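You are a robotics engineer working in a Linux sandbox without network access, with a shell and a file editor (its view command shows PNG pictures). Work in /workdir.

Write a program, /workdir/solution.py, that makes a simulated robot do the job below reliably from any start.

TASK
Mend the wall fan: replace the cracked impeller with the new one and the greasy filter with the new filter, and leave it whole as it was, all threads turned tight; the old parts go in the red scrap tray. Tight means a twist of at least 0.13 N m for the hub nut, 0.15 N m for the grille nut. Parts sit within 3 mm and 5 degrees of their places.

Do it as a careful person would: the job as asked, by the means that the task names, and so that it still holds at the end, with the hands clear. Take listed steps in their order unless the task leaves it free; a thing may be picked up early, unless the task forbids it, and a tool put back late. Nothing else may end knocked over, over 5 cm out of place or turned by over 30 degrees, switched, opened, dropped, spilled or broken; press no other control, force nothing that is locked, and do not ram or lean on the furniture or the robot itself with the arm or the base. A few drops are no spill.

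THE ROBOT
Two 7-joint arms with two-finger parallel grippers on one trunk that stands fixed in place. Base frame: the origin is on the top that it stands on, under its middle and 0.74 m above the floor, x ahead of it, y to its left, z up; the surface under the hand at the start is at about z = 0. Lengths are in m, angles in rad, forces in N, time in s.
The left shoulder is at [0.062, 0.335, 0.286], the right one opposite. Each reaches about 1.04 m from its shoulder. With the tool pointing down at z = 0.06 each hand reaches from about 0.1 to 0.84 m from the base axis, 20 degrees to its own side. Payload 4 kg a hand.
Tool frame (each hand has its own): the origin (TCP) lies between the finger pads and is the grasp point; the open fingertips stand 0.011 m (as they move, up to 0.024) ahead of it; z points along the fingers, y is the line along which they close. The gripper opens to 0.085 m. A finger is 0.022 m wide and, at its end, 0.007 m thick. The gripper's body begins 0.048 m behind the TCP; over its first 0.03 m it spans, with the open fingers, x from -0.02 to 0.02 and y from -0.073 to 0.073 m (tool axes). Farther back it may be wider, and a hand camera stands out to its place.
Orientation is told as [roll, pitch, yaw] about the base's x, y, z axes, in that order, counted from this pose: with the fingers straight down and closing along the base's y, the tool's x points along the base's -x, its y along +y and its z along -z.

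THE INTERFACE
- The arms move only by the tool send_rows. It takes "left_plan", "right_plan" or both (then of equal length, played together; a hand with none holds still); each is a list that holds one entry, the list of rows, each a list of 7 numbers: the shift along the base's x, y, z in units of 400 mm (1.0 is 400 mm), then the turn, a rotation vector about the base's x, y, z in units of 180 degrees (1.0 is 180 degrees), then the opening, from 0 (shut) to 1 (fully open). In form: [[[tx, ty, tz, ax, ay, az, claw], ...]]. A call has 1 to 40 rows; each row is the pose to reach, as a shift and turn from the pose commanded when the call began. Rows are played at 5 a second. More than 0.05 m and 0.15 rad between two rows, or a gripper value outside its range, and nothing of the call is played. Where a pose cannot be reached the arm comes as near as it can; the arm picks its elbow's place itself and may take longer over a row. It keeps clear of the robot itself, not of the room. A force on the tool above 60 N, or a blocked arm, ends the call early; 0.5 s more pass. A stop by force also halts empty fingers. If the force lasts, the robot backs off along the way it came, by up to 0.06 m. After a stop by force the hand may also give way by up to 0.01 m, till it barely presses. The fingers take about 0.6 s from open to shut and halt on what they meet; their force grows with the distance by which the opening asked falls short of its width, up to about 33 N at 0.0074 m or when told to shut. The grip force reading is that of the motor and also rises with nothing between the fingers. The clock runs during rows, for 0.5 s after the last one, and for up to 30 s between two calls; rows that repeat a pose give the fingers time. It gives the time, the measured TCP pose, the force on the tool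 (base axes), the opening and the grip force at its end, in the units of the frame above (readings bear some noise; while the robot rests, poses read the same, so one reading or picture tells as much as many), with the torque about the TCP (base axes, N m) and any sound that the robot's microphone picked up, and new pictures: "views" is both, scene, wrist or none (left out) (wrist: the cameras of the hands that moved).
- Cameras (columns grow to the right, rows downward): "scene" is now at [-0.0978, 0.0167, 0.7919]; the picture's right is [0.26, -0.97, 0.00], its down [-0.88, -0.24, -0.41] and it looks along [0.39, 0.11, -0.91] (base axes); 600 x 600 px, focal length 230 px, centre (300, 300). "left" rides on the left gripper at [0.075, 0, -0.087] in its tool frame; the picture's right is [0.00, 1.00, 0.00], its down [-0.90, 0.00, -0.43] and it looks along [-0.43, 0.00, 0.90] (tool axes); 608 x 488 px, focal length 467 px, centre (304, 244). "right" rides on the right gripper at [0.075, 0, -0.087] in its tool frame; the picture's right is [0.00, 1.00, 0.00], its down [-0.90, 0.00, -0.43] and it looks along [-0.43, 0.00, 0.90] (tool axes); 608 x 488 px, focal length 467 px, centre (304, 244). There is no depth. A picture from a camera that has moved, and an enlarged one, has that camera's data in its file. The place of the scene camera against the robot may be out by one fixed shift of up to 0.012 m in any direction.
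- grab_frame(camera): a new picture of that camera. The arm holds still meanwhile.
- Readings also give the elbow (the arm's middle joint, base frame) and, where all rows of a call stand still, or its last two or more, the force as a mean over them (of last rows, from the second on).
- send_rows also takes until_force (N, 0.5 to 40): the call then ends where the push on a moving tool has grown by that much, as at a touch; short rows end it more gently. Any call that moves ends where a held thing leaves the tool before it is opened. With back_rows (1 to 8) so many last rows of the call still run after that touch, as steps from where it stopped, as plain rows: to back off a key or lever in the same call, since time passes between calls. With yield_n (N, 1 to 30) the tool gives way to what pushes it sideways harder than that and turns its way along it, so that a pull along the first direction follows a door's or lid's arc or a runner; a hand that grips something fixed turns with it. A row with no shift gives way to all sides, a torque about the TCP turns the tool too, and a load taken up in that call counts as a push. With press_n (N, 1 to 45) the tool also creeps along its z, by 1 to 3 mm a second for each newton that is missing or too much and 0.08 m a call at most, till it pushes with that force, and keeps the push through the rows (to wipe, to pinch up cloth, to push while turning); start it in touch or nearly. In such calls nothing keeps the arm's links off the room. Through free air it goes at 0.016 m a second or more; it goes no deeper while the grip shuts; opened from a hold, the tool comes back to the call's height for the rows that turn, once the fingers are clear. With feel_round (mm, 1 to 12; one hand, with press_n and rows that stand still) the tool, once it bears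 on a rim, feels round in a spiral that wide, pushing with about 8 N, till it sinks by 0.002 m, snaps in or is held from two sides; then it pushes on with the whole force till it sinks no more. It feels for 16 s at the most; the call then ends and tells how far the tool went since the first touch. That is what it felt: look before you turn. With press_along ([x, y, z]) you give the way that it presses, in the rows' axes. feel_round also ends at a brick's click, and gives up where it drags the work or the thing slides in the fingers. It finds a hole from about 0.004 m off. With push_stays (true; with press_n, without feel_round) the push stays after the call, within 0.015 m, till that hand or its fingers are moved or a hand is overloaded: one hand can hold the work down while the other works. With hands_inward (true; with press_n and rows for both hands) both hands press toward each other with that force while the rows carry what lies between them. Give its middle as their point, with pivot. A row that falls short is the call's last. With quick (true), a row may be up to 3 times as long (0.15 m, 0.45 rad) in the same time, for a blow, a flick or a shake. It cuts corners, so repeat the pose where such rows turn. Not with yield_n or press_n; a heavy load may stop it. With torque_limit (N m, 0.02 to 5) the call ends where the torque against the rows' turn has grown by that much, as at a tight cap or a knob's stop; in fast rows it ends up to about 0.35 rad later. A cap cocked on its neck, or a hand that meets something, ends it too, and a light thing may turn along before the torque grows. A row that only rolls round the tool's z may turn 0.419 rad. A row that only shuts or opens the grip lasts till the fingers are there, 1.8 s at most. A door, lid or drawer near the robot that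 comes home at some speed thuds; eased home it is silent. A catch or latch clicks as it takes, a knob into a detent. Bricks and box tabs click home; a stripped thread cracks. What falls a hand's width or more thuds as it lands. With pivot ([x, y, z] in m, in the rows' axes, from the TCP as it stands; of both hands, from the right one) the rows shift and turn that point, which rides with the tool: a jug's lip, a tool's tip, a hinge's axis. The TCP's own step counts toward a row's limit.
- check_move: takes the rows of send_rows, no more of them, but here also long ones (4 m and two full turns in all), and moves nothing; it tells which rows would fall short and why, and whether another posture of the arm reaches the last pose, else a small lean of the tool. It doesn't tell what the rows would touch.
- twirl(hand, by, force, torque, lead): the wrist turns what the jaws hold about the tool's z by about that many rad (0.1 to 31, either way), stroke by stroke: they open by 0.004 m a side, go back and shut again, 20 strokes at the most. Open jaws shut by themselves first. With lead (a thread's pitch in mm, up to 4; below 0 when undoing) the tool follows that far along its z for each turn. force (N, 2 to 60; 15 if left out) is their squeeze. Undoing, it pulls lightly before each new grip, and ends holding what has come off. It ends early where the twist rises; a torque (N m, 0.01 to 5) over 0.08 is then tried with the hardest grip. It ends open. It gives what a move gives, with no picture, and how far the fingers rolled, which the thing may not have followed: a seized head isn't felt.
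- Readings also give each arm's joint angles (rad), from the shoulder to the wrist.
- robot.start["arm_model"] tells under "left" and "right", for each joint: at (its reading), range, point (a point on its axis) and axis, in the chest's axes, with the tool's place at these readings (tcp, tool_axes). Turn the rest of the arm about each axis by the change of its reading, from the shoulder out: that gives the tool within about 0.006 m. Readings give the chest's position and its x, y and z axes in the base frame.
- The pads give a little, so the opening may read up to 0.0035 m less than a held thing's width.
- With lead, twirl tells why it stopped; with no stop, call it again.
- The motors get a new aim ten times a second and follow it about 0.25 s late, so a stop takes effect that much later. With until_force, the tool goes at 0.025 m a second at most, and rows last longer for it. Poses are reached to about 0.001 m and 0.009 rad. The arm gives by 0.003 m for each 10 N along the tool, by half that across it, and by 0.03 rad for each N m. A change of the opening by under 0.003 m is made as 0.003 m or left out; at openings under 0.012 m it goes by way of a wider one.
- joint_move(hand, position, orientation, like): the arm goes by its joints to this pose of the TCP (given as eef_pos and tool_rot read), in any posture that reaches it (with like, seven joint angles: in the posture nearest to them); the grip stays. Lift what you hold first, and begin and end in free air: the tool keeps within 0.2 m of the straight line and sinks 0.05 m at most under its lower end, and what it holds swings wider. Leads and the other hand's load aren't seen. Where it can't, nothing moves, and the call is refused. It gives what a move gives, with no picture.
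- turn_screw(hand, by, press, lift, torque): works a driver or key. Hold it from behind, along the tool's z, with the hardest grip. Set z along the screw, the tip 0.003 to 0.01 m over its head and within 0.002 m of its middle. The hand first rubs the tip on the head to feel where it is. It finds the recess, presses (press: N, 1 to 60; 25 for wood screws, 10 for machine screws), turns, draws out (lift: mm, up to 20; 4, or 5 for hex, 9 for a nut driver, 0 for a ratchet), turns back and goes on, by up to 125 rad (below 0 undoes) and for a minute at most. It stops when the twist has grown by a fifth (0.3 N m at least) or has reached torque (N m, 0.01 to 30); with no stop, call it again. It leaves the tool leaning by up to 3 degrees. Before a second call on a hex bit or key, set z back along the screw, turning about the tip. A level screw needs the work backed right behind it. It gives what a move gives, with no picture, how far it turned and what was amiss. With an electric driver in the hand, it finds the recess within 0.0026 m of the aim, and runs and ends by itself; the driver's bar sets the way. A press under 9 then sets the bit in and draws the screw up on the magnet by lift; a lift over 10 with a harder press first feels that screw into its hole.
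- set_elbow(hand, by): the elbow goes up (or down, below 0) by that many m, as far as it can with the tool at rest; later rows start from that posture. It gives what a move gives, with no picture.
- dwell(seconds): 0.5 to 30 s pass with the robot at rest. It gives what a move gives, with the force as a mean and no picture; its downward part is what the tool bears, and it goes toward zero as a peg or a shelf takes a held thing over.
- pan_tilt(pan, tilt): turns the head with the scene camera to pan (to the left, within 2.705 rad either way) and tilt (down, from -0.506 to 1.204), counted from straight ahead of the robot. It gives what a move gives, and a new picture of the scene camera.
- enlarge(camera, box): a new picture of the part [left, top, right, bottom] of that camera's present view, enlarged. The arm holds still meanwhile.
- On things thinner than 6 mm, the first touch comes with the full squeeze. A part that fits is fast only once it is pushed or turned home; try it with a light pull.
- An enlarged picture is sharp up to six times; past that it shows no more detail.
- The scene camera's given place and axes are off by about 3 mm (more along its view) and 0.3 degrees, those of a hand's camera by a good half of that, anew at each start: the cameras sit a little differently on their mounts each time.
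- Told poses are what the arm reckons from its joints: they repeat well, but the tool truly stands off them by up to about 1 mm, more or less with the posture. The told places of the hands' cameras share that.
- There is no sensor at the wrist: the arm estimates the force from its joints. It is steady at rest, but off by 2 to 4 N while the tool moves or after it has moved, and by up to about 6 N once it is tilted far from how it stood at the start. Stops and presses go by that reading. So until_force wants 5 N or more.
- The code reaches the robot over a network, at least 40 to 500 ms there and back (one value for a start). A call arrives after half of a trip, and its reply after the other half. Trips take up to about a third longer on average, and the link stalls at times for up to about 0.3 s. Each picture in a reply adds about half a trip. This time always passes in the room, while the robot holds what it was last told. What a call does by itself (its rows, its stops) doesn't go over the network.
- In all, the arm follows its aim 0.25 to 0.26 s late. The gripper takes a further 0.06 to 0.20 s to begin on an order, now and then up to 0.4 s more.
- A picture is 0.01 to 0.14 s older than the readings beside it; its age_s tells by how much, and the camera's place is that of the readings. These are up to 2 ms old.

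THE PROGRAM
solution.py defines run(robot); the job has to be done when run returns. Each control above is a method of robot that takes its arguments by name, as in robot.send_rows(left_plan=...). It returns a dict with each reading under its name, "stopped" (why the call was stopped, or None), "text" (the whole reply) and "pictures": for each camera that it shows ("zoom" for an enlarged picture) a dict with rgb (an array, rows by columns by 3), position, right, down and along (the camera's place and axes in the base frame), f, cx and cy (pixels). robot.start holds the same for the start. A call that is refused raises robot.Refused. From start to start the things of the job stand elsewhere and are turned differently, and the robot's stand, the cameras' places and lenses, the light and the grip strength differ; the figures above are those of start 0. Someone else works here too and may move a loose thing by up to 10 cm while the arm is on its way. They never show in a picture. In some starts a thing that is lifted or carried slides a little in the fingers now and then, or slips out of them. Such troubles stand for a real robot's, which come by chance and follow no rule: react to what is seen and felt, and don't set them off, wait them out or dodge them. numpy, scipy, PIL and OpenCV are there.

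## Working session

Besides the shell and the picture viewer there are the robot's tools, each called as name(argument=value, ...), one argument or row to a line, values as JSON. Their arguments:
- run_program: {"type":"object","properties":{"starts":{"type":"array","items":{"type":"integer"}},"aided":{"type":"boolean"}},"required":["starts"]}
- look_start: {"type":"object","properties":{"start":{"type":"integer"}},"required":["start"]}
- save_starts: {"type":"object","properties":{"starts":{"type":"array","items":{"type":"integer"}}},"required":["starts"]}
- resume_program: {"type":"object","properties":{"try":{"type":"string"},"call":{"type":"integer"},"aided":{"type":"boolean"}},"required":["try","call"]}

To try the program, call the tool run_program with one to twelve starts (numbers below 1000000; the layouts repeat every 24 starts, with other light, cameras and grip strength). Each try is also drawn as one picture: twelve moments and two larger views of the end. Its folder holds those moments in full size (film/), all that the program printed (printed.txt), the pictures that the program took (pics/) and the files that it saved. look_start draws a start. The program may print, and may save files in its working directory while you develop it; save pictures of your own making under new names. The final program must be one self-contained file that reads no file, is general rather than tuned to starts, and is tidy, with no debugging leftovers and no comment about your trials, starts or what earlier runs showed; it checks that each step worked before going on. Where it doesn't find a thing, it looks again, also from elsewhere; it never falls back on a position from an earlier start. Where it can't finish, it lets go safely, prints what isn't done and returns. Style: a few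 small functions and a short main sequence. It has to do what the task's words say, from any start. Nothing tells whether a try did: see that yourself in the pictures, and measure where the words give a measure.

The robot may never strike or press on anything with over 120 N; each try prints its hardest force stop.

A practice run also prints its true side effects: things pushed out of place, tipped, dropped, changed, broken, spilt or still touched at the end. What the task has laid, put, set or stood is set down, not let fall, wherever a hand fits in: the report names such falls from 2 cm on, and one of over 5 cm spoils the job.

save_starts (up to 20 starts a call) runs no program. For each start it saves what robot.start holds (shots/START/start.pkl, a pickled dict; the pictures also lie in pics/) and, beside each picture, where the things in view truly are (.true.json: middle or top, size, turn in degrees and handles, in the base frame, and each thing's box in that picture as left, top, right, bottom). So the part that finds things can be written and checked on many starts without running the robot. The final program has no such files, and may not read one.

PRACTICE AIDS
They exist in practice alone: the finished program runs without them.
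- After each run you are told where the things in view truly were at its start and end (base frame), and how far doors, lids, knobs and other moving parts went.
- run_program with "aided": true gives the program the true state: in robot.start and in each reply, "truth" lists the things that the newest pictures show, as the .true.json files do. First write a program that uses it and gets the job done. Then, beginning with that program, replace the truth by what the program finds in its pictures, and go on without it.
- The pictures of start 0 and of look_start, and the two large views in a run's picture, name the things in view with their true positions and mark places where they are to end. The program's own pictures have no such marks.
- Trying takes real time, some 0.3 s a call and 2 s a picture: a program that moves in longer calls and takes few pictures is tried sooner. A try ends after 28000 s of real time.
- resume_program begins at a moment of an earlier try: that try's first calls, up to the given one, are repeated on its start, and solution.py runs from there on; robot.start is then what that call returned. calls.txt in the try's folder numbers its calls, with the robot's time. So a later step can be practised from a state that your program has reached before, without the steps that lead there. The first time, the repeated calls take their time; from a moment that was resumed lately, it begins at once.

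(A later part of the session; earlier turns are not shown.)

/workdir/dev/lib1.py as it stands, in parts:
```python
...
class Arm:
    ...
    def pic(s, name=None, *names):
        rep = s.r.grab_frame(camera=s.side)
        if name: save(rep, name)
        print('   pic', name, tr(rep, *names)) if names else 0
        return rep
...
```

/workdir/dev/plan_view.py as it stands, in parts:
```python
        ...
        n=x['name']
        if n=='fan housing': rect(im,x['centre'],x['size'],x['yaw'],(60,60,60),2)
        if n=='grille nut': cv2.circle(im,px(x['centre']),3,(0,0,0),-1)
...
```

View /tmp/a.png

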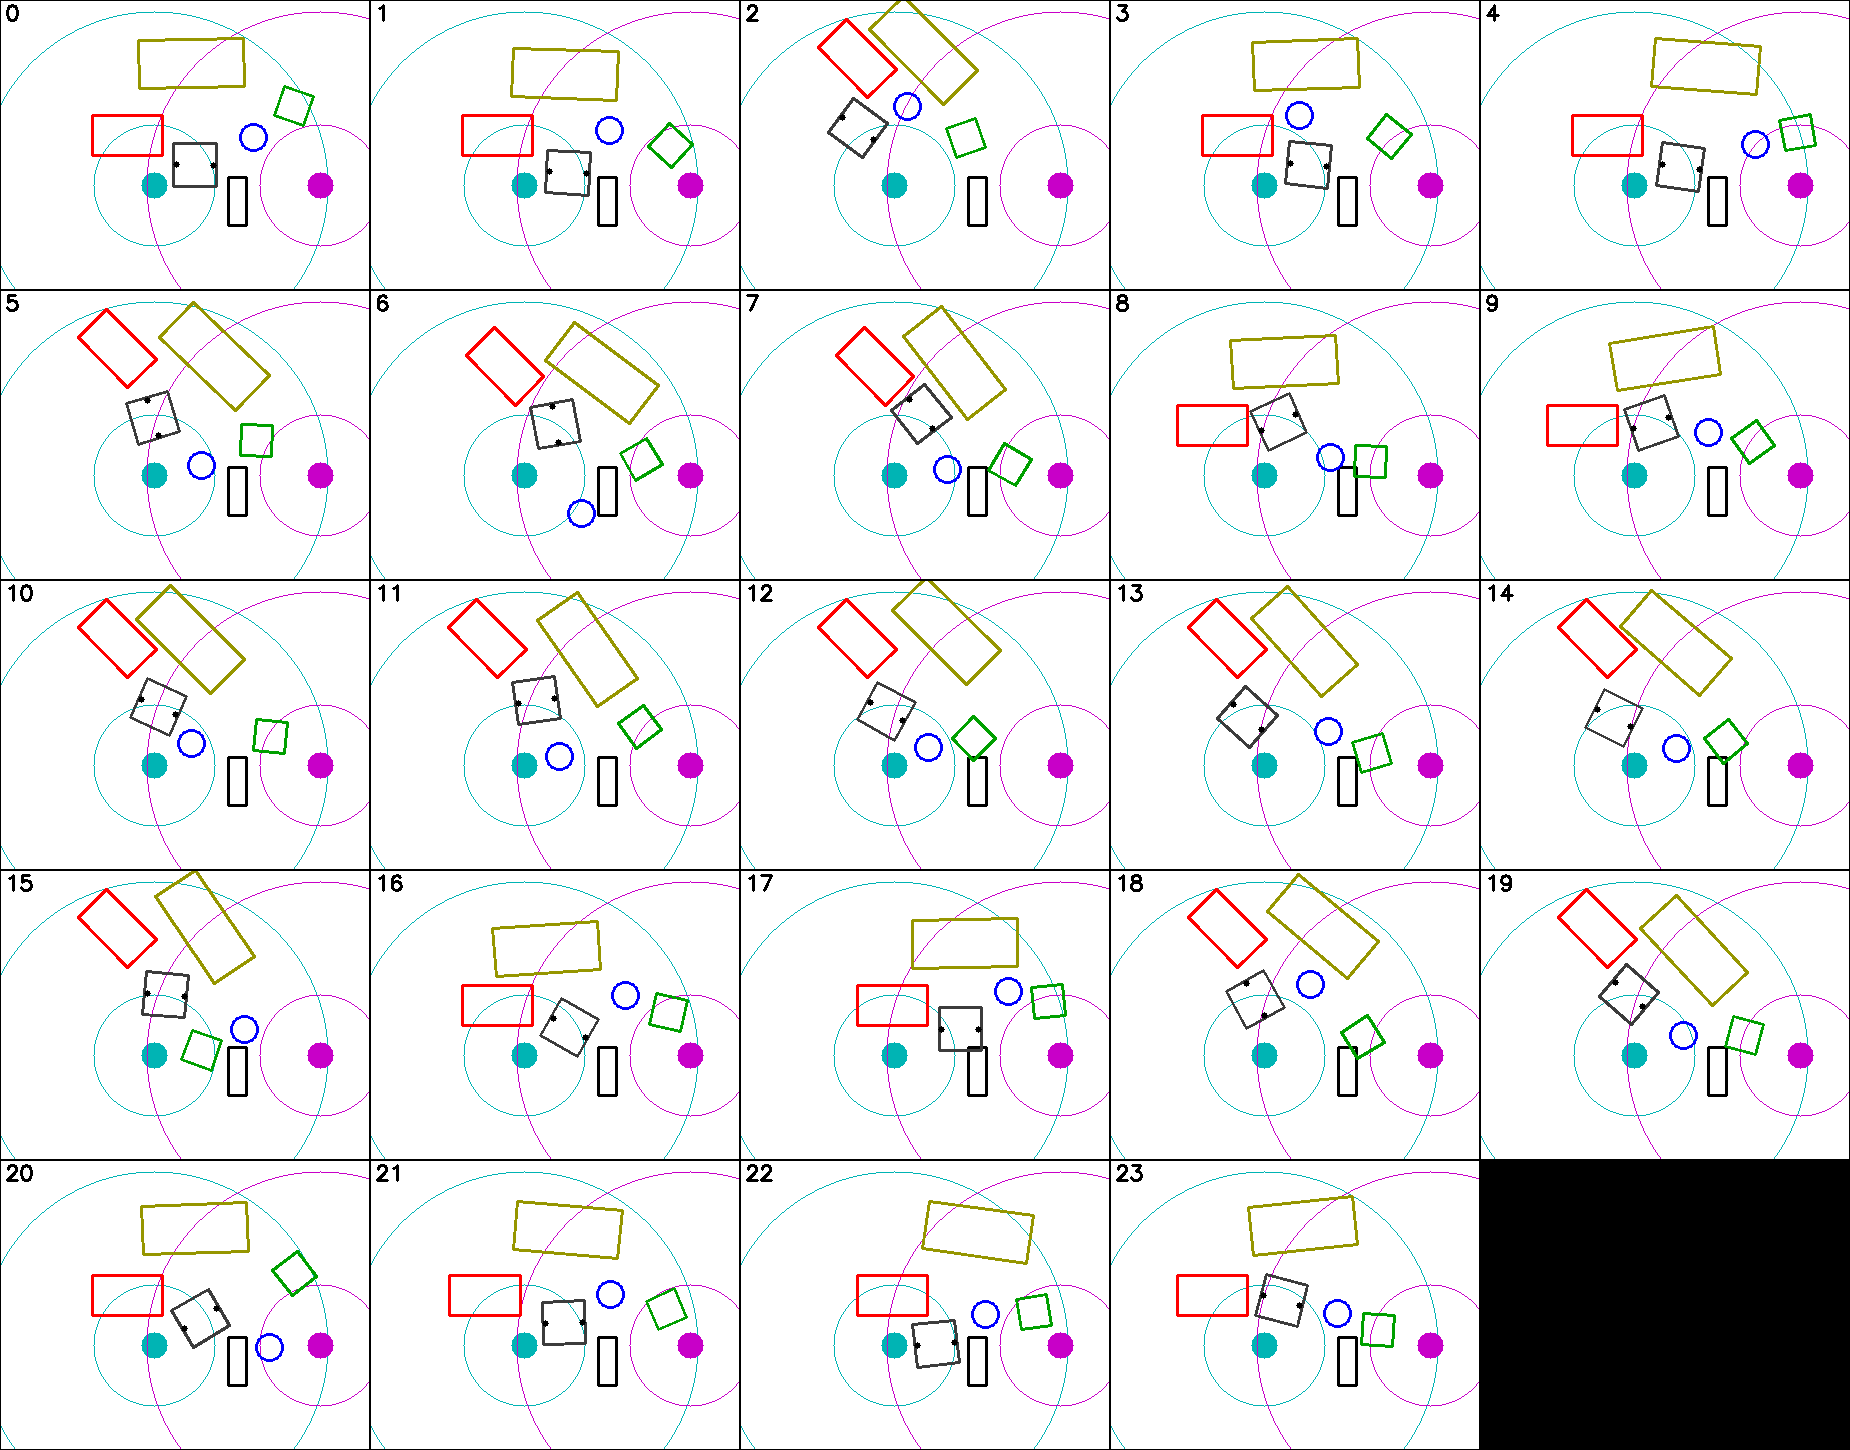

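```bash
cd /workdir; python - <<'EOF'
import pickle,numpy as np
for s in range(0,24,1):
    d=pickle.load(open(f'shots/{s}/start.pkl','rb'))
    print(s,d['left_eef_pos'],d['right_eef_pos'],d['right_elbow'],d['head pan, tilt'],round(d['pictures']['scene']['f']),d['right_tool_rot'])
print(d.keys()); print(d['arm_model']['left']['range'])
L=pickle.load(open('runs/017_start5/log.pkl','rb'))
print([(l['tag'],l['side'],list(l['pics'])) for l in L])
import cv2
a=L[0]['pics']['scene']['rgb']; b=pickle.load(open('runs/017_start0/log.pkl','rb'))[0]['pics']['scene']['rgb']
cv2.imwrite('/tmp/a.png',cv2.resize(np.hstack([a,b]),None,fx=1.4,fy=1.4,interpolation=cv2.INTER_CUBIC)[...,::-1])
EOF
```

```text
0 [0.4034, 0.4686, 0.2996] [0.3734, 0.0474, 0.3574] [0.1708, -0.194, 0.6679] [0.262, 1.15] 230 [0.002, 0.0, 0.0]
1 [0.4324, 0.5495, 0.2929] [0.3689, 0.0731, 0.3932] [0.1851, -0.178, 0.6582] [0.202, 1.082] 253 [0.002, 0.0, 0.0]
2 [0.36, 0.5133, 0.3588] [0.3709, 0.0633, 0.2653] [0.187, -0.178, 0.6571] [0.572, 1.009] 259 [0.0, 0.0, 0.0]
3 [0.4478, 0.4682, 0.3011] [0.3688, 0.0725, 0.3417] [0.177, -0.176, 0.66] [0.304, 1.162] 247 [-0.002, 0.0, 0.002]
4 [0.4084, 0.4759, 0.375] [0.3742, 0.0396, 0.3247] [0.1768, -0.2029, 0.67] [0.183, 1.166] 255 [0.0, 0.0, 0.0]
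5 [0.4224, 0.6466, 0.3035] [0.3737, 0.0393, 0.3195] [0.1771, -0.2029, 0.6691] [0.41, 1.077] 277 [0.0, 0.0, 0.0]
6 [0.3937, 0.4878, 0.362] [0.3727, 0.0507, 0.2649] [0.1809, -0.183, 0.6609] [0.169, 1.201] 287 [-0.002, 0.0, -0.002]
7 [0.4085, 0.4759, 0.3867] [0.3722, 0.0557, 0.3065] [0.1801, -0.1891, 0.664] [0.206, 1.136] 265 [0.0, 0.0, 0.0]
8 [0.3786, 0.4993, 0.3387] [0.3703, 0.0655, 0.2647] [0.183, -0.1729, 0.6562] [0.421, 1.127] 290 [0.0, 0.0, 0.002]
9 [0.4282, 0.6185, 0.2901] [0.3764, 0.0161, 0.3107] [0.1701, -0.2141, 0.675] [0.433, 1.126] 280 [0.0, -0.002, -0.002]
10 [0.4126, 0.6291, 0.3142] [0.3742, 0.0405, 0.3001] [0.1779, -0.199, 0.6679] [0.279, 1.082] 246 [0.002, -0.002, -0.002]
11 [0.4417, 0.6098, 0.3186] [0.3737, 0.0445, 0.2651] [0.1809, -0.1871, 0.6631] [0.257, 1.059] 300 [0.0, 0.0, 0.0]
12 [0.4059, 0.4303, 0.2904] [0.3718, 0.0571, 0.2653] [0.1849, -0.1821, 0.659] [0.375, 1.052] 247 [0.0, 0.0, 0.0]
13 [0.4175, 0.5602, 0.3835] [0.3695, 0.0685, 0.3267] [0.1771, -0.1781, 0.661] [0.326, 1.105] 308 [0.0, 0.0, 0.0]
14 [0.4333, 0.4616, 0.3741] [0.3757, 0.0071, 0.3501] [0.163, -0.2239, 0.6802] [0.417, 1.031] 295 [0.002, 0.0, 0.0]
15 [0.3757, 0.471, 0.3752] [0.3755, 0.0267, 0.3262] [0.1721, -0.2101, 0.6732] [0.377, 1.11] 290 [0.0, 0.0, 0.0]
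16 [0.3716, 0.5053, 0.3846] [0.3735, 0.0429, 0.293] [0.1739, -0.191, 0.6658] [0.265, 1.103] 304 [0.0, 0.002, 0.0]
17 [0.4462, 0.3105, 0.3103] [0.3708, -0.0602, 0.3179] [0.1551, -0.2789, 0.6928] [0.031, 1.007] 249 [0.0, -0.002, 0.002]
18 [0.4331, 0.6148, 0.2898] [0.3743, 0.0425, 0.3237] [0.1751, -0.1988, 0.6689] [0.518, 1.018] 232 [0.002, -0.002, -0.004]
19 [0.3899, 0.5441, 0.325] [0.3691, 0.069, 0.3226] [0.1817, -0.1811, 0.6599] [0.297, 1.079] 263 [0.0, 0.002, 0.0]
20 [0.42, 0.5216, 0.3073] [0.4597, 0.0113, 0.3595] [0.2258, -0.199, 0.6502] [0.19, 1.201] 274 [0.002, -0.001, 0.002]
21 [0.4008, 0.4702, 0.3534] [0.3768, 0.0066, 0.3485] [0.1659, -0.2271, 0.6801] [0.291, 1.201] 272 [0.004, -0.002, 0.002]
22 [0.4304, 0.4563, 0.3809] [0.3741, 0.0374, 0.3439] [0.1689, -0.2, 0.6711] [0.288, 1.201] 248 [0.0, 0.0, 0.0]
23 [0.3675, 0.4682, 0.3835] [0.376, 0.0057, 0.3095] [0.1651, -0.221, 0.678] [0.466, 1.201] 275 [0.002, 0.0, 0.0]
dict_keys(['stopped', 'text', 'clock', 'left_eef_pos', 'left_tool_rot', 'left_wrist_force', 'left_torque', 'left_width', 'left_grip_force', 'left_joint angles', 'left_elbow', 'right_eef_pos', 'right_tool_rot', 'right_wrist_force', 'right_torque', 'right_width', 'right_grip_force', 'right_joint angles', 'right_elbow', 'chest position', 'chest axes', 'head pan, tilt', 'pictures', 'arm_model'])
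[[-3.05433, 3.05433], [-2.19911, 2.19911], [-3.05433, 3.05433], [0.03491, 2.53073], [-3.05433, 3.05433], [-2.04204, 2.04204], [-3.05433, 3.05433]]
[('scene', 'left', ['scene']), ('zoom', 'left', ['zoom']), ('new impeller', 'right', ['right']), ('held', 'right', ['right']), ('held', 'right', ['right']), ('new filter', 'right', ['right']), ('held', 'right', ['right']), ('held', 'right', ['right']), ('fan grille', 'left', ['left']), ('fan grille', 'left', ['left']), ('fan grille', 'left', ['left']), ('fan grille', 'left', ['left'])]
```

View /tmp/a.png

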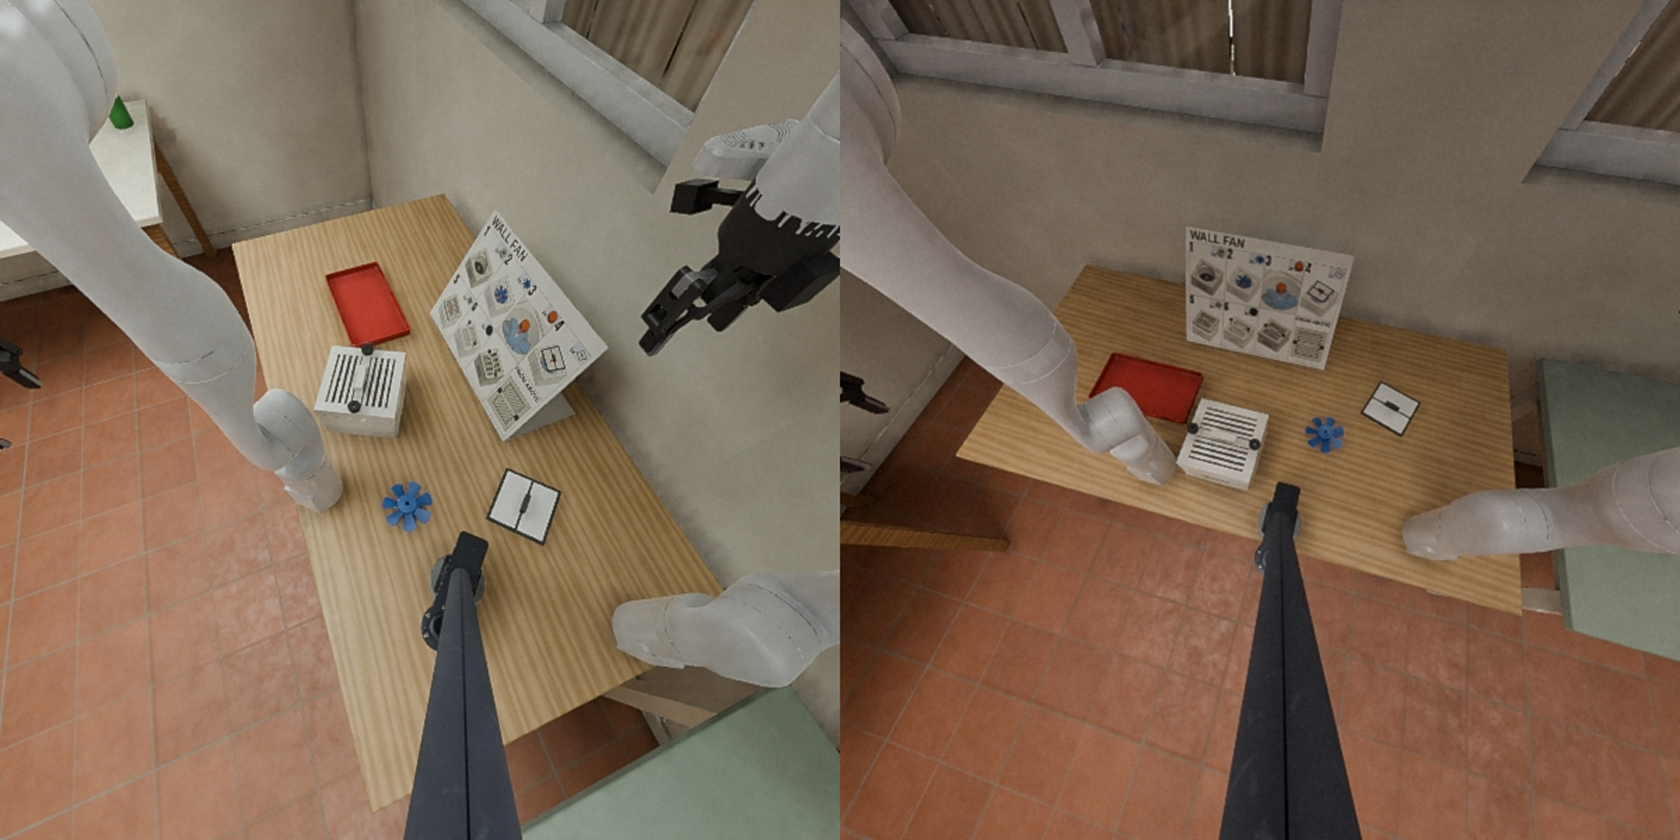

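```bash
cd /workdir; python - <<'EOF'
import pickle,numpy as np,cv2
ims=[]
for s,idx in ((5,[2,3,5,6]),(6,[2,3,8,9]),(22,[2,5,8,9])):
    L=pickle.load(open(f'runs/017_start{s}/log.pkl','rb'))
    row=[]
    for i in idx:
        l=L[min(i,len(L)-1)]; im=l['pics'][l['side']]['rgb'].copy()
        cv2.putText(im,f"{s} {l['tag']} {np.round(l['p'],2)}",(5,20),0,0.6,(255,255,0),2); row.append(im)
    ims.append(np.hstack(row))
cv2.imwrite('/tmp/a.png',cv2.resize(np.vstack(ims),None,fx=0.75,fy=0.75,interpolation=cv2.INTER_AREA)[...,::-1])
EOF
```

```text
(no output)
```

View /tmp/a.png

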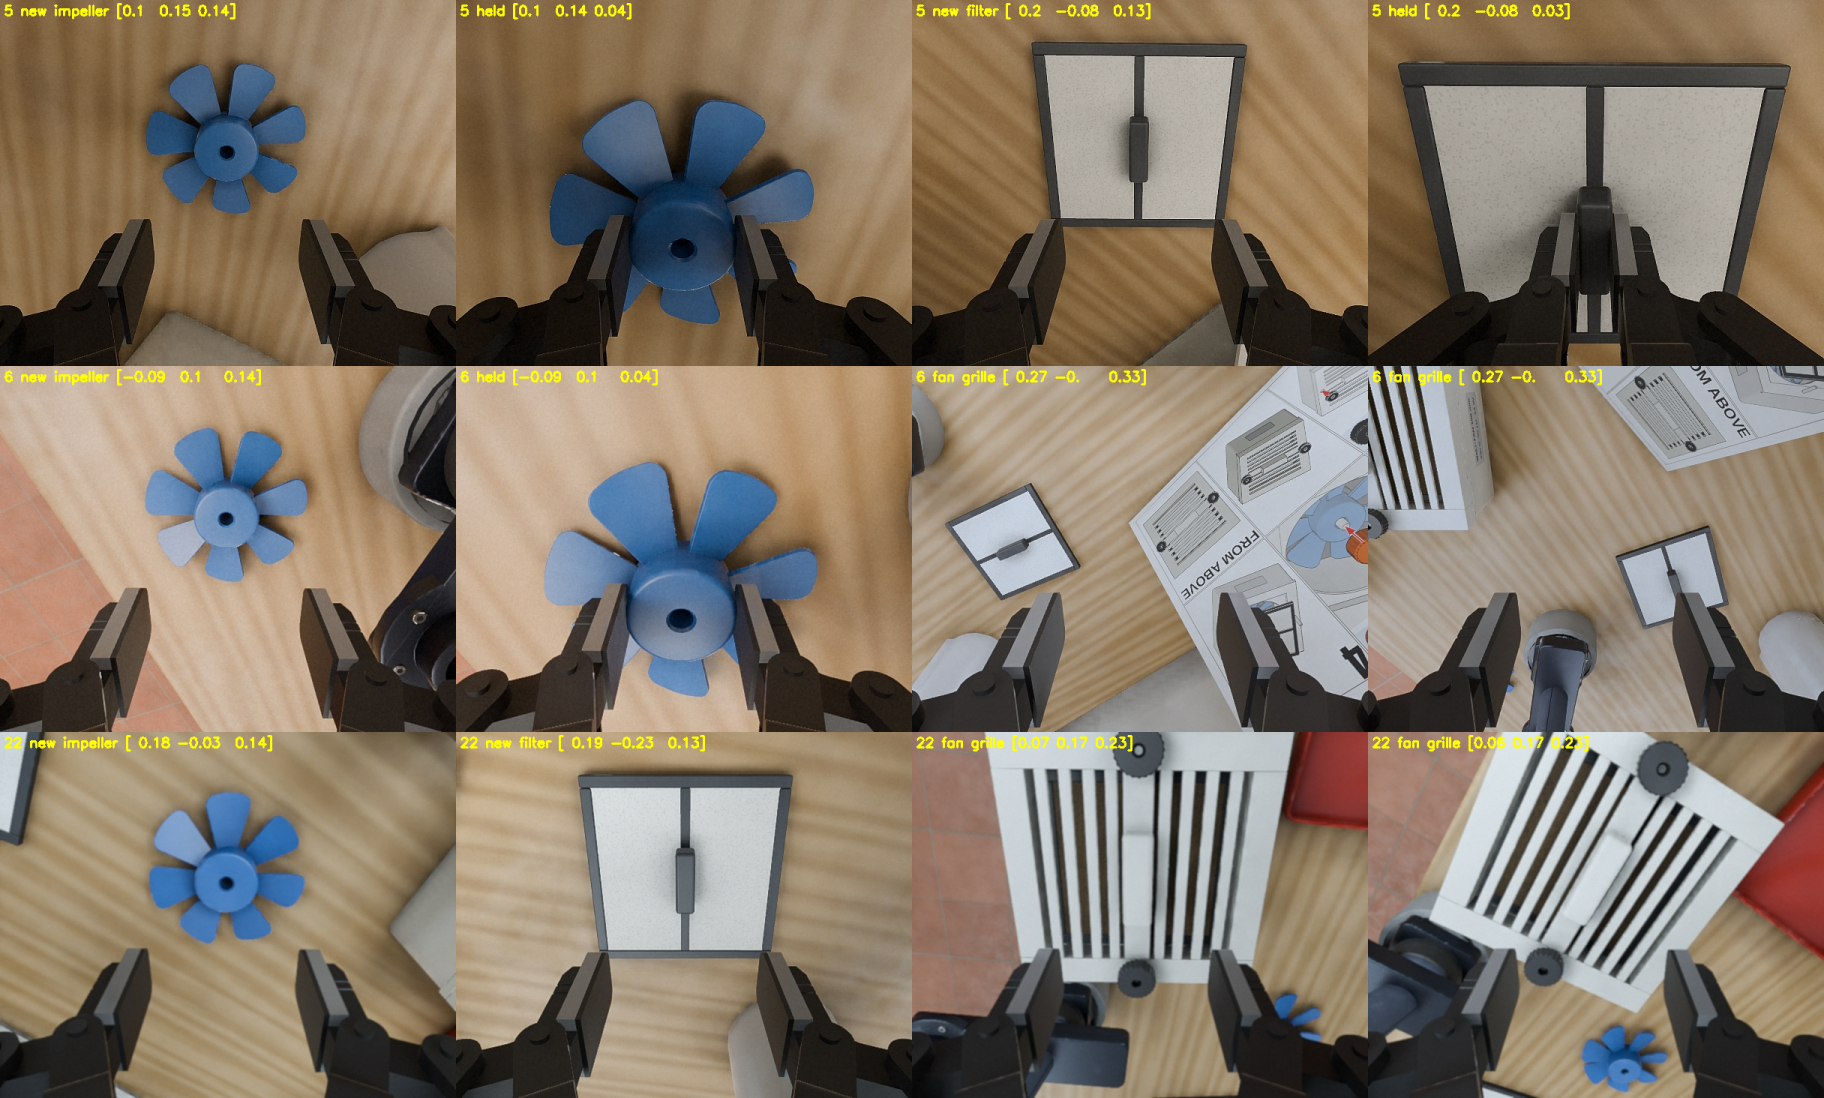

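```bash
cd /workdir; for d in runs/00[89]_start11 runs/01[0-6]_start11; do echo $d $(ls $d/pics | grep -c png) $(ls $d | grep pkl | tr '\n' ' '); done; python - <<'EOF'
import pickle,glob,cv2,numpy as np
fs=sorted(glob.glob('runs/*_start11/*.pkl'))
ims=[]
for f in fs:
    r=pickle.load(open(f,'rb'))
    if not isinstance(r,dict) or 'pictures' not in r: continue
    for k,p in r['pictures'].items():
        im=cv2.resize(p['rgb'],(456,366),interpolation=cv2.INTER_AREA); cv2.putText(im,f[5:8]+f[16:-4]+' '+k+' %.3f'%p['position'][2],(5,20),0,0.6,(255,255,0),2); ims.append(im)
ims=ims[:16]
while len(ims)%4: ims.append(ims[0]*0)
cv2.imwrite('/tmp/a.png',np.vstack([np.hstack(ims[i:i+4]) for i in range(0,len(ims),4)])[...,::-1])
EOF
```

```text
runs/008_start11 13
runs/009_start11 11 g0.pkl g1.pkl g2.pkl g3.pkl
runs/010_start11 7 f1.pkl h1.pkl h2.pkl
runs/011_start11 6
runs/012_start11 22 i0.pkl i1.pkl s0.pkl s1.pkl
runs/013_start11 7
runs/014_start11 10
runs/015_start11 14
runs/016_start11 19 ga.pkl gr.pkl nf.pkl
```

View /tmp/a.png

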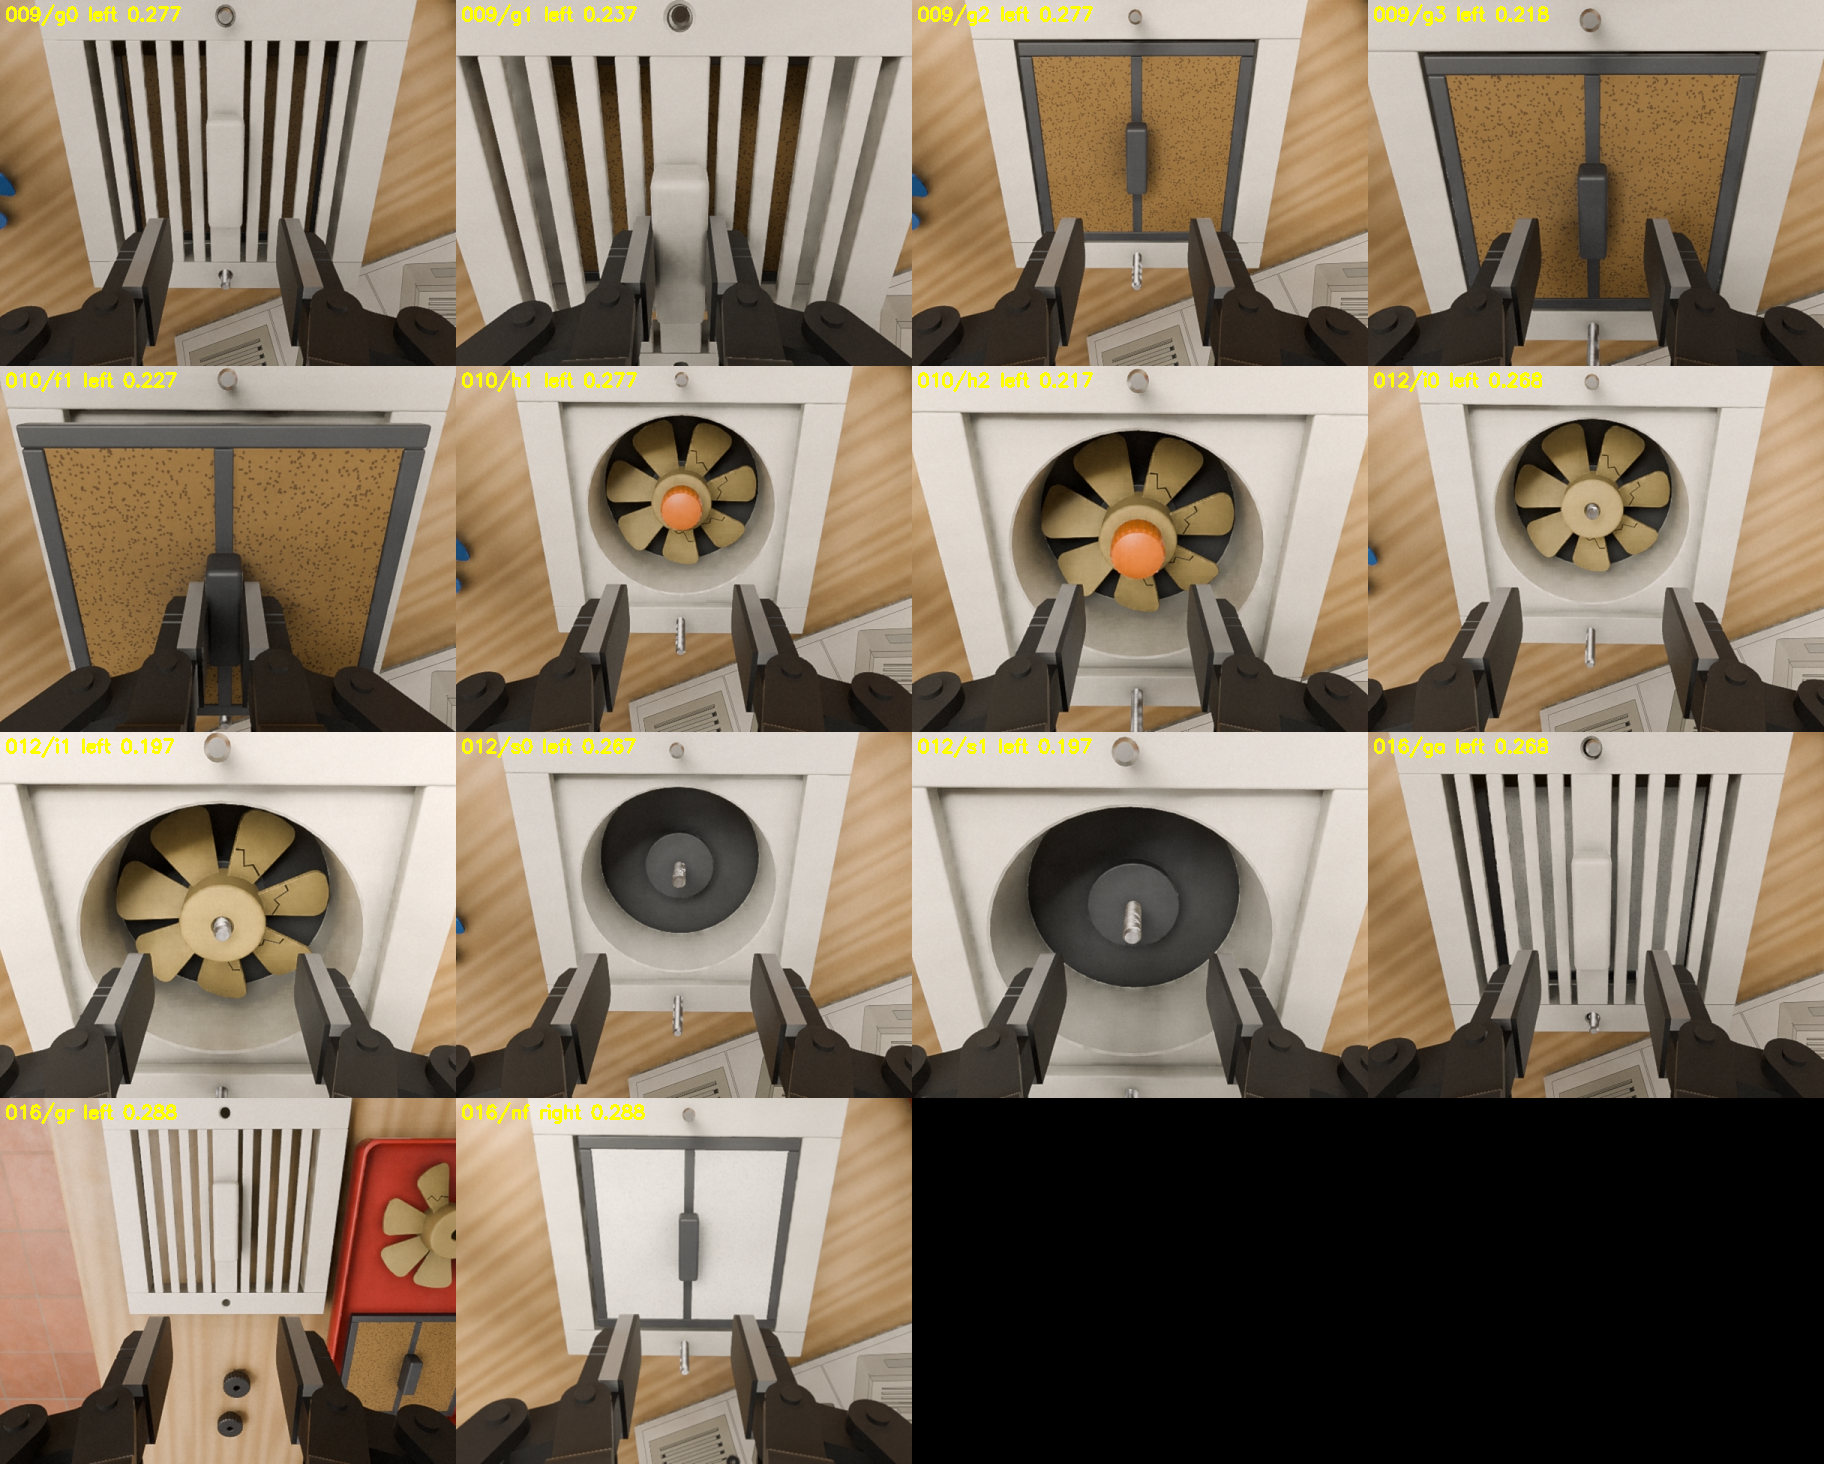

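```bash
cd /workdir; cat > dev/rect.py <<'EOF'
import pickle,numpy as np,cv2
def project(pic,P):
    d=P-pic['position']; z=d@pic['along']
    return pic['cx']+pic['f']*(d@pic['right'])/z, pic['cy']+pic['f']*(d@pic['down'])/z
def rect(pic,c,yaw,z,half=0.1,res=0.00033):
    g=np.arange(-half,half,res); A,B=np.meshgrid(g,g,indexing='ij')
    u=np.array([np.cos(yaw),np.sin(yaw)]); v=np.array([-u[1],u[0]])
    P=np.dstack([c[0]+A*u[0]+B*v[0],c[1]+A*u[1]+B*v[1],np.full_like(A,z)])
    x,y=project(pic,P)
    return cv2.remap(pic['rgb'],(x-0.5).astype('f4'),(y-0.5).astype('f4'),cv2.INTER_CUBIC),g
def edges(prof,g,thr):
    d=np.convolve(prof,[1,1,0,-1,-1],'same'); out=[]
    for i in range(3,len(d)-3):
        if abs(d[i])>thr and abs(d[i])>=abs(d[i-1]) and abs(d[i])>abs(d[i+1]):
            a,b,c=abs(d[i-1:i+2]); out.append(f"{(g[i]+(g[1]-g[0])*0.5*(a-c)/(a-2*b+c))*1000:.1f}{'+' if d[i]>0 else '-'}")
    return ' '.join(out)
EOF
python - <<'EOF'
import sys; sys.path.insert(0,'dev')
from rect import *
ims=[]
def go(pic,t,z,rows,cols,label,thr=25,half=0.1):
    im,g=rect(pic,t['centre'],np.radians(t['yaw']),z,half,half/300); ims.append(im[:600,:600]); G=im.astype('f4')[...,2]
    print(label,z, 'cam',np.round((pic['position'][:2]-t['centre'][:2])@np.array([[np.cos(np.radians(t['yaw'])),-np.sin(np.radians(t['yaw']))],[np.sin(np.radians(t['yaw'])),np.cos(np.radians(t['yaw']))]]),3))
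    for r in rows: i=np.argmin(abs(g-r)); print('  across at',r,edges(G[i-4:i+5].mean(0),g,thr))
    for c in cols: i=np.argmin(abs(g-c)); print('  along at',c,edges(G[:,i-2:i+3].mean(1),g,thr))
def T(r,n): return [t for t in r['truth'] if t['name']==n and 'centre' in t][0]
L=pickle.load(open('runs/017_start22/log.pkl','rb'))
l=L[8]; go(l['pics'][l['side']],T(l,'fan grille'),0.099,[-0.04,0.04],[0,0.026],'grille on fan')
r=pickle.load(open('runs/016_start11/gr.pkl','rb')); go(r['pictures']['left'],T(r,'fan grille'),0.020,[-0.04,0.04],[0,0.026],'grille on table')
L=pickle.load(open('runs/017_start5/log.pkl','rb'))
l=L[5]; go(l['pics'][l['side']],T(l,'new filter'),0.006,[-0.04,0,0.04],[0,0.026],'filter',15)
l=L[2]; go(l['pics'][l['side']],T(l,'new impeller'),0.024,[0],[0],'imp',15,0.06)
r=pickle.load(open('runs/012_start11/s0.pkl','rb')); go(r['pictures']['left'],T(r,'fan housing'),0.079,[0,0.04],[0,0.04],'housing',15)
r=pickle.load(open('runs/010_start11/h1.pkl','rb')); go(r['pictures']['left'],T(r,'fan housing'),0.072,[0],[0],'housing',15)
cv2.imwrite('/tmp/a.png',np.vstack([np.hstack(ims[:3]),np.hstack(ims[3:])])[...,::-1])
EOF
```

```text
grille on fan 0.099 cam [-0.076  0.002]
  across at -0.04 -84.3+ -65.6- -60.3+ -53.1- -50.9- -46.6+ -39.2- -32.9+ -25.6- -20.1+ -12.8- -9.8+ 8.4- 11.2+ 18.7- 24.0+ 31.4- 37.5+ 45.3- 51.3+ 58.8- 62.1+ 64.3+ 83.1-
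  across at 0.04 -85.1+ -66.4- -61.3+ -53.7- -47.6+ -40.0- -33.8+ -26.3- -21.2+ -13.6- -10.8+ 7.6- 10.1+ 17.8- 22.8+ 30.6- 36.6+ 44.3- 50.2+ 57.9- 63.0+ 81.9-
  along at 0 -83.8+ -78.4- -77.0+ -72.5- -70.9+ -60.5+ -27.9+ 60.4- 80.0- 84.6+ 95.4+
  along at 0.026 -83.8+ -65.0- -63.9+ 81.7-
grille on table 0.02 cam [-0.075  0.001]
  across at -0.04 -87.6+ -68.8- -64.4- -63.1+ -56.3- -48.8+ -42.1- -34.7+ -28.0- -21.5+ -14.8- -11.0+ 7.3- 10.5+ 17.9- 23.6+ 31.0- 37.7+ 45.2- 51.7+ 59.4- 60.8+ 64.8+ 84.2- 97.6+
  across at 0.04 -87.5+ -68.6- -64.4- -63.0+ -56.0- -48.9+ -42.0- -34.6+ -27.7- -21.5+ -14.5- -10.9+ 7.4- 10.6+ 18.0- 23.7+ 31.1- 37.8+ 45.3- 51.9+ 59.5- 60.9+ 63.3+ 65.1+ 84.3- 97.5+
  along at 0 -85.5+ -79.3- -73.5+ -66.6- -65.6+ -28.7+ 62.4- 63.5+ 69.9- 75.9+ 84.2-
  along at 0.026 -85.4+ -66.6- -65.6+ 62.3- 63.4+ 84.2-
filter 0.006 cam [-0.076 -0.   ]
  across at -0.04 -63.5- -61.7- -60.7+ -55.6- -54.6+ -3.1- -2.0+ 1.6- 2.9+ 4.0- 53.4+ 54.4- 55.4+ 60.5- 61.4+ 62.3- 63.6+
  across at 0 -62.1- -61.2+ -55.0+ -54.0- -53.0+ -37.0- -35.9+ -13.2- -11.8- -9.0- -6.7- -5.6+ 4.0+ 4.7- 5.7+ 9.2+ 12.7+ 23.6+ 46.7+ 53.1+ 54.0- 55.0+ 60.0- 60.9+ 61.6-
  across at 0.04 -62.6- -61.6+ -55.4+ -54.3- -27.2- -4.9+ -3.9- 1.2- 2.0+ 3.0- 7.1- 31.3- 32.4+ 53.5- 54.7+ 59.5- 60.5+ 61.3-
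  along at 0 -84.3+ -63.6+ -62.9- -62.0+ -61.0- -56.2- -55.2+ -16.2+ -14.9- 24.4+ 25.4- 26.4+ 53.3- 54.2+ 55.1- 59.4- 60.4+ 61.4-
  along at 0.026 -84.3+ -62.5- -61.6+ -60.7- -56.3- -55.4+ -54.4- -42.0- -40.9+ -36.6- -20.4- -17.6- 11.6- 21.1+ 44.9- 50.9- 52.7+ 53.6- 59.5- 60.5+ 61.6-
imp 0.024 cam [0.071 0.026]
  across at 0 -47.0+ -45.8+ -19.3+ -18.3+ -5.2- -4.0- 4.3+ 5.3+ 19.1- 19.9- 20.7+ 49.2-
  along at 0 -19.2+ -5.2- -3.8- -2.7- 4.5+ 19.1- 19.9- 21.3- 23.4+ 24.3- 53.0- 53.8-
housing 0.079 cam [-0.076  0.003]
  across at 0 -86.0+ -64.5- -61.8+ -59.1+ -55.0- -45.7- -38.1- 10.0- 40.3+ 41.8- 44.8+ 55.7+ 57.1- 64.7+ 86.5-
  across at 0.04 -86.2+ -64.6- -49.8- -45.3+ -34.2- 34.5+ 47.6- 49.4- 52.0+ 61.3+ 62.7- 64.7+ 86.4-
  along at 0 -83.7+ -79.2- -78.1+ -73.3- -72.1+ -65.3- -63.9+ -63.0+ -59.0- -37.1- -35.9+ -21.1- -19.8+ -18.1- -15.8+ -14.6- -11.6- -10.3+ -9.1- -4.5- 1.7- 24.7+ 27.8+ 52.0+ 53.9- 58.3- 59.7+ 63.6+ 65.1- 72.3+ 78.5- 85.0- 97.7+
  along at 0.04 -83.8+ -65.2- -63.9+ -62.6+ -42.4- -39.0- -37.6- 0.6+ 3.3- 9.7+ 35.1+ 59.7- 63.9+ 85.8-
housing 0.072 cam [-0.075  0.001]
  across at 0 -89.0+ -66.8- -63.7+ -61.7+ -57.3- -50.6- -43.5+ -42.4- -37.6+ -34.6+ -32.9+ -16.9- -15.1+ -12.3- -10.7- 13.1- 16.5- 17.8+ 19.5+ 21.3+ 26.3- 27.3+ 28.4- 29.2- 30.9- 43.3+ 44.5- 49.3+ 51.7+ 54.3+ 57.7+ 59.1- 65.0- 67.0+ 89.4-
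  along at 0 -82.6+ -79.8- -78.6+ -73.8- -72.6+ -65.2- -63.9+ -62.5+ -60.7+ -58.6- -33.9+ -32.9- -30.8+ -26.0+ -23.8- -21.5- -19.3- -16.4+ -14.5+ -9.6- -7.7- -0.9- 6.8- 9.2- 10.1+ 11.0- 12.0+ 15.0+ 34.4+ 37.0+ 38.6+ 56.5+ 58.3- 63.7- 68.2+ 69.7- 76.8+ 83.2- 85.6+ 95.9+
```

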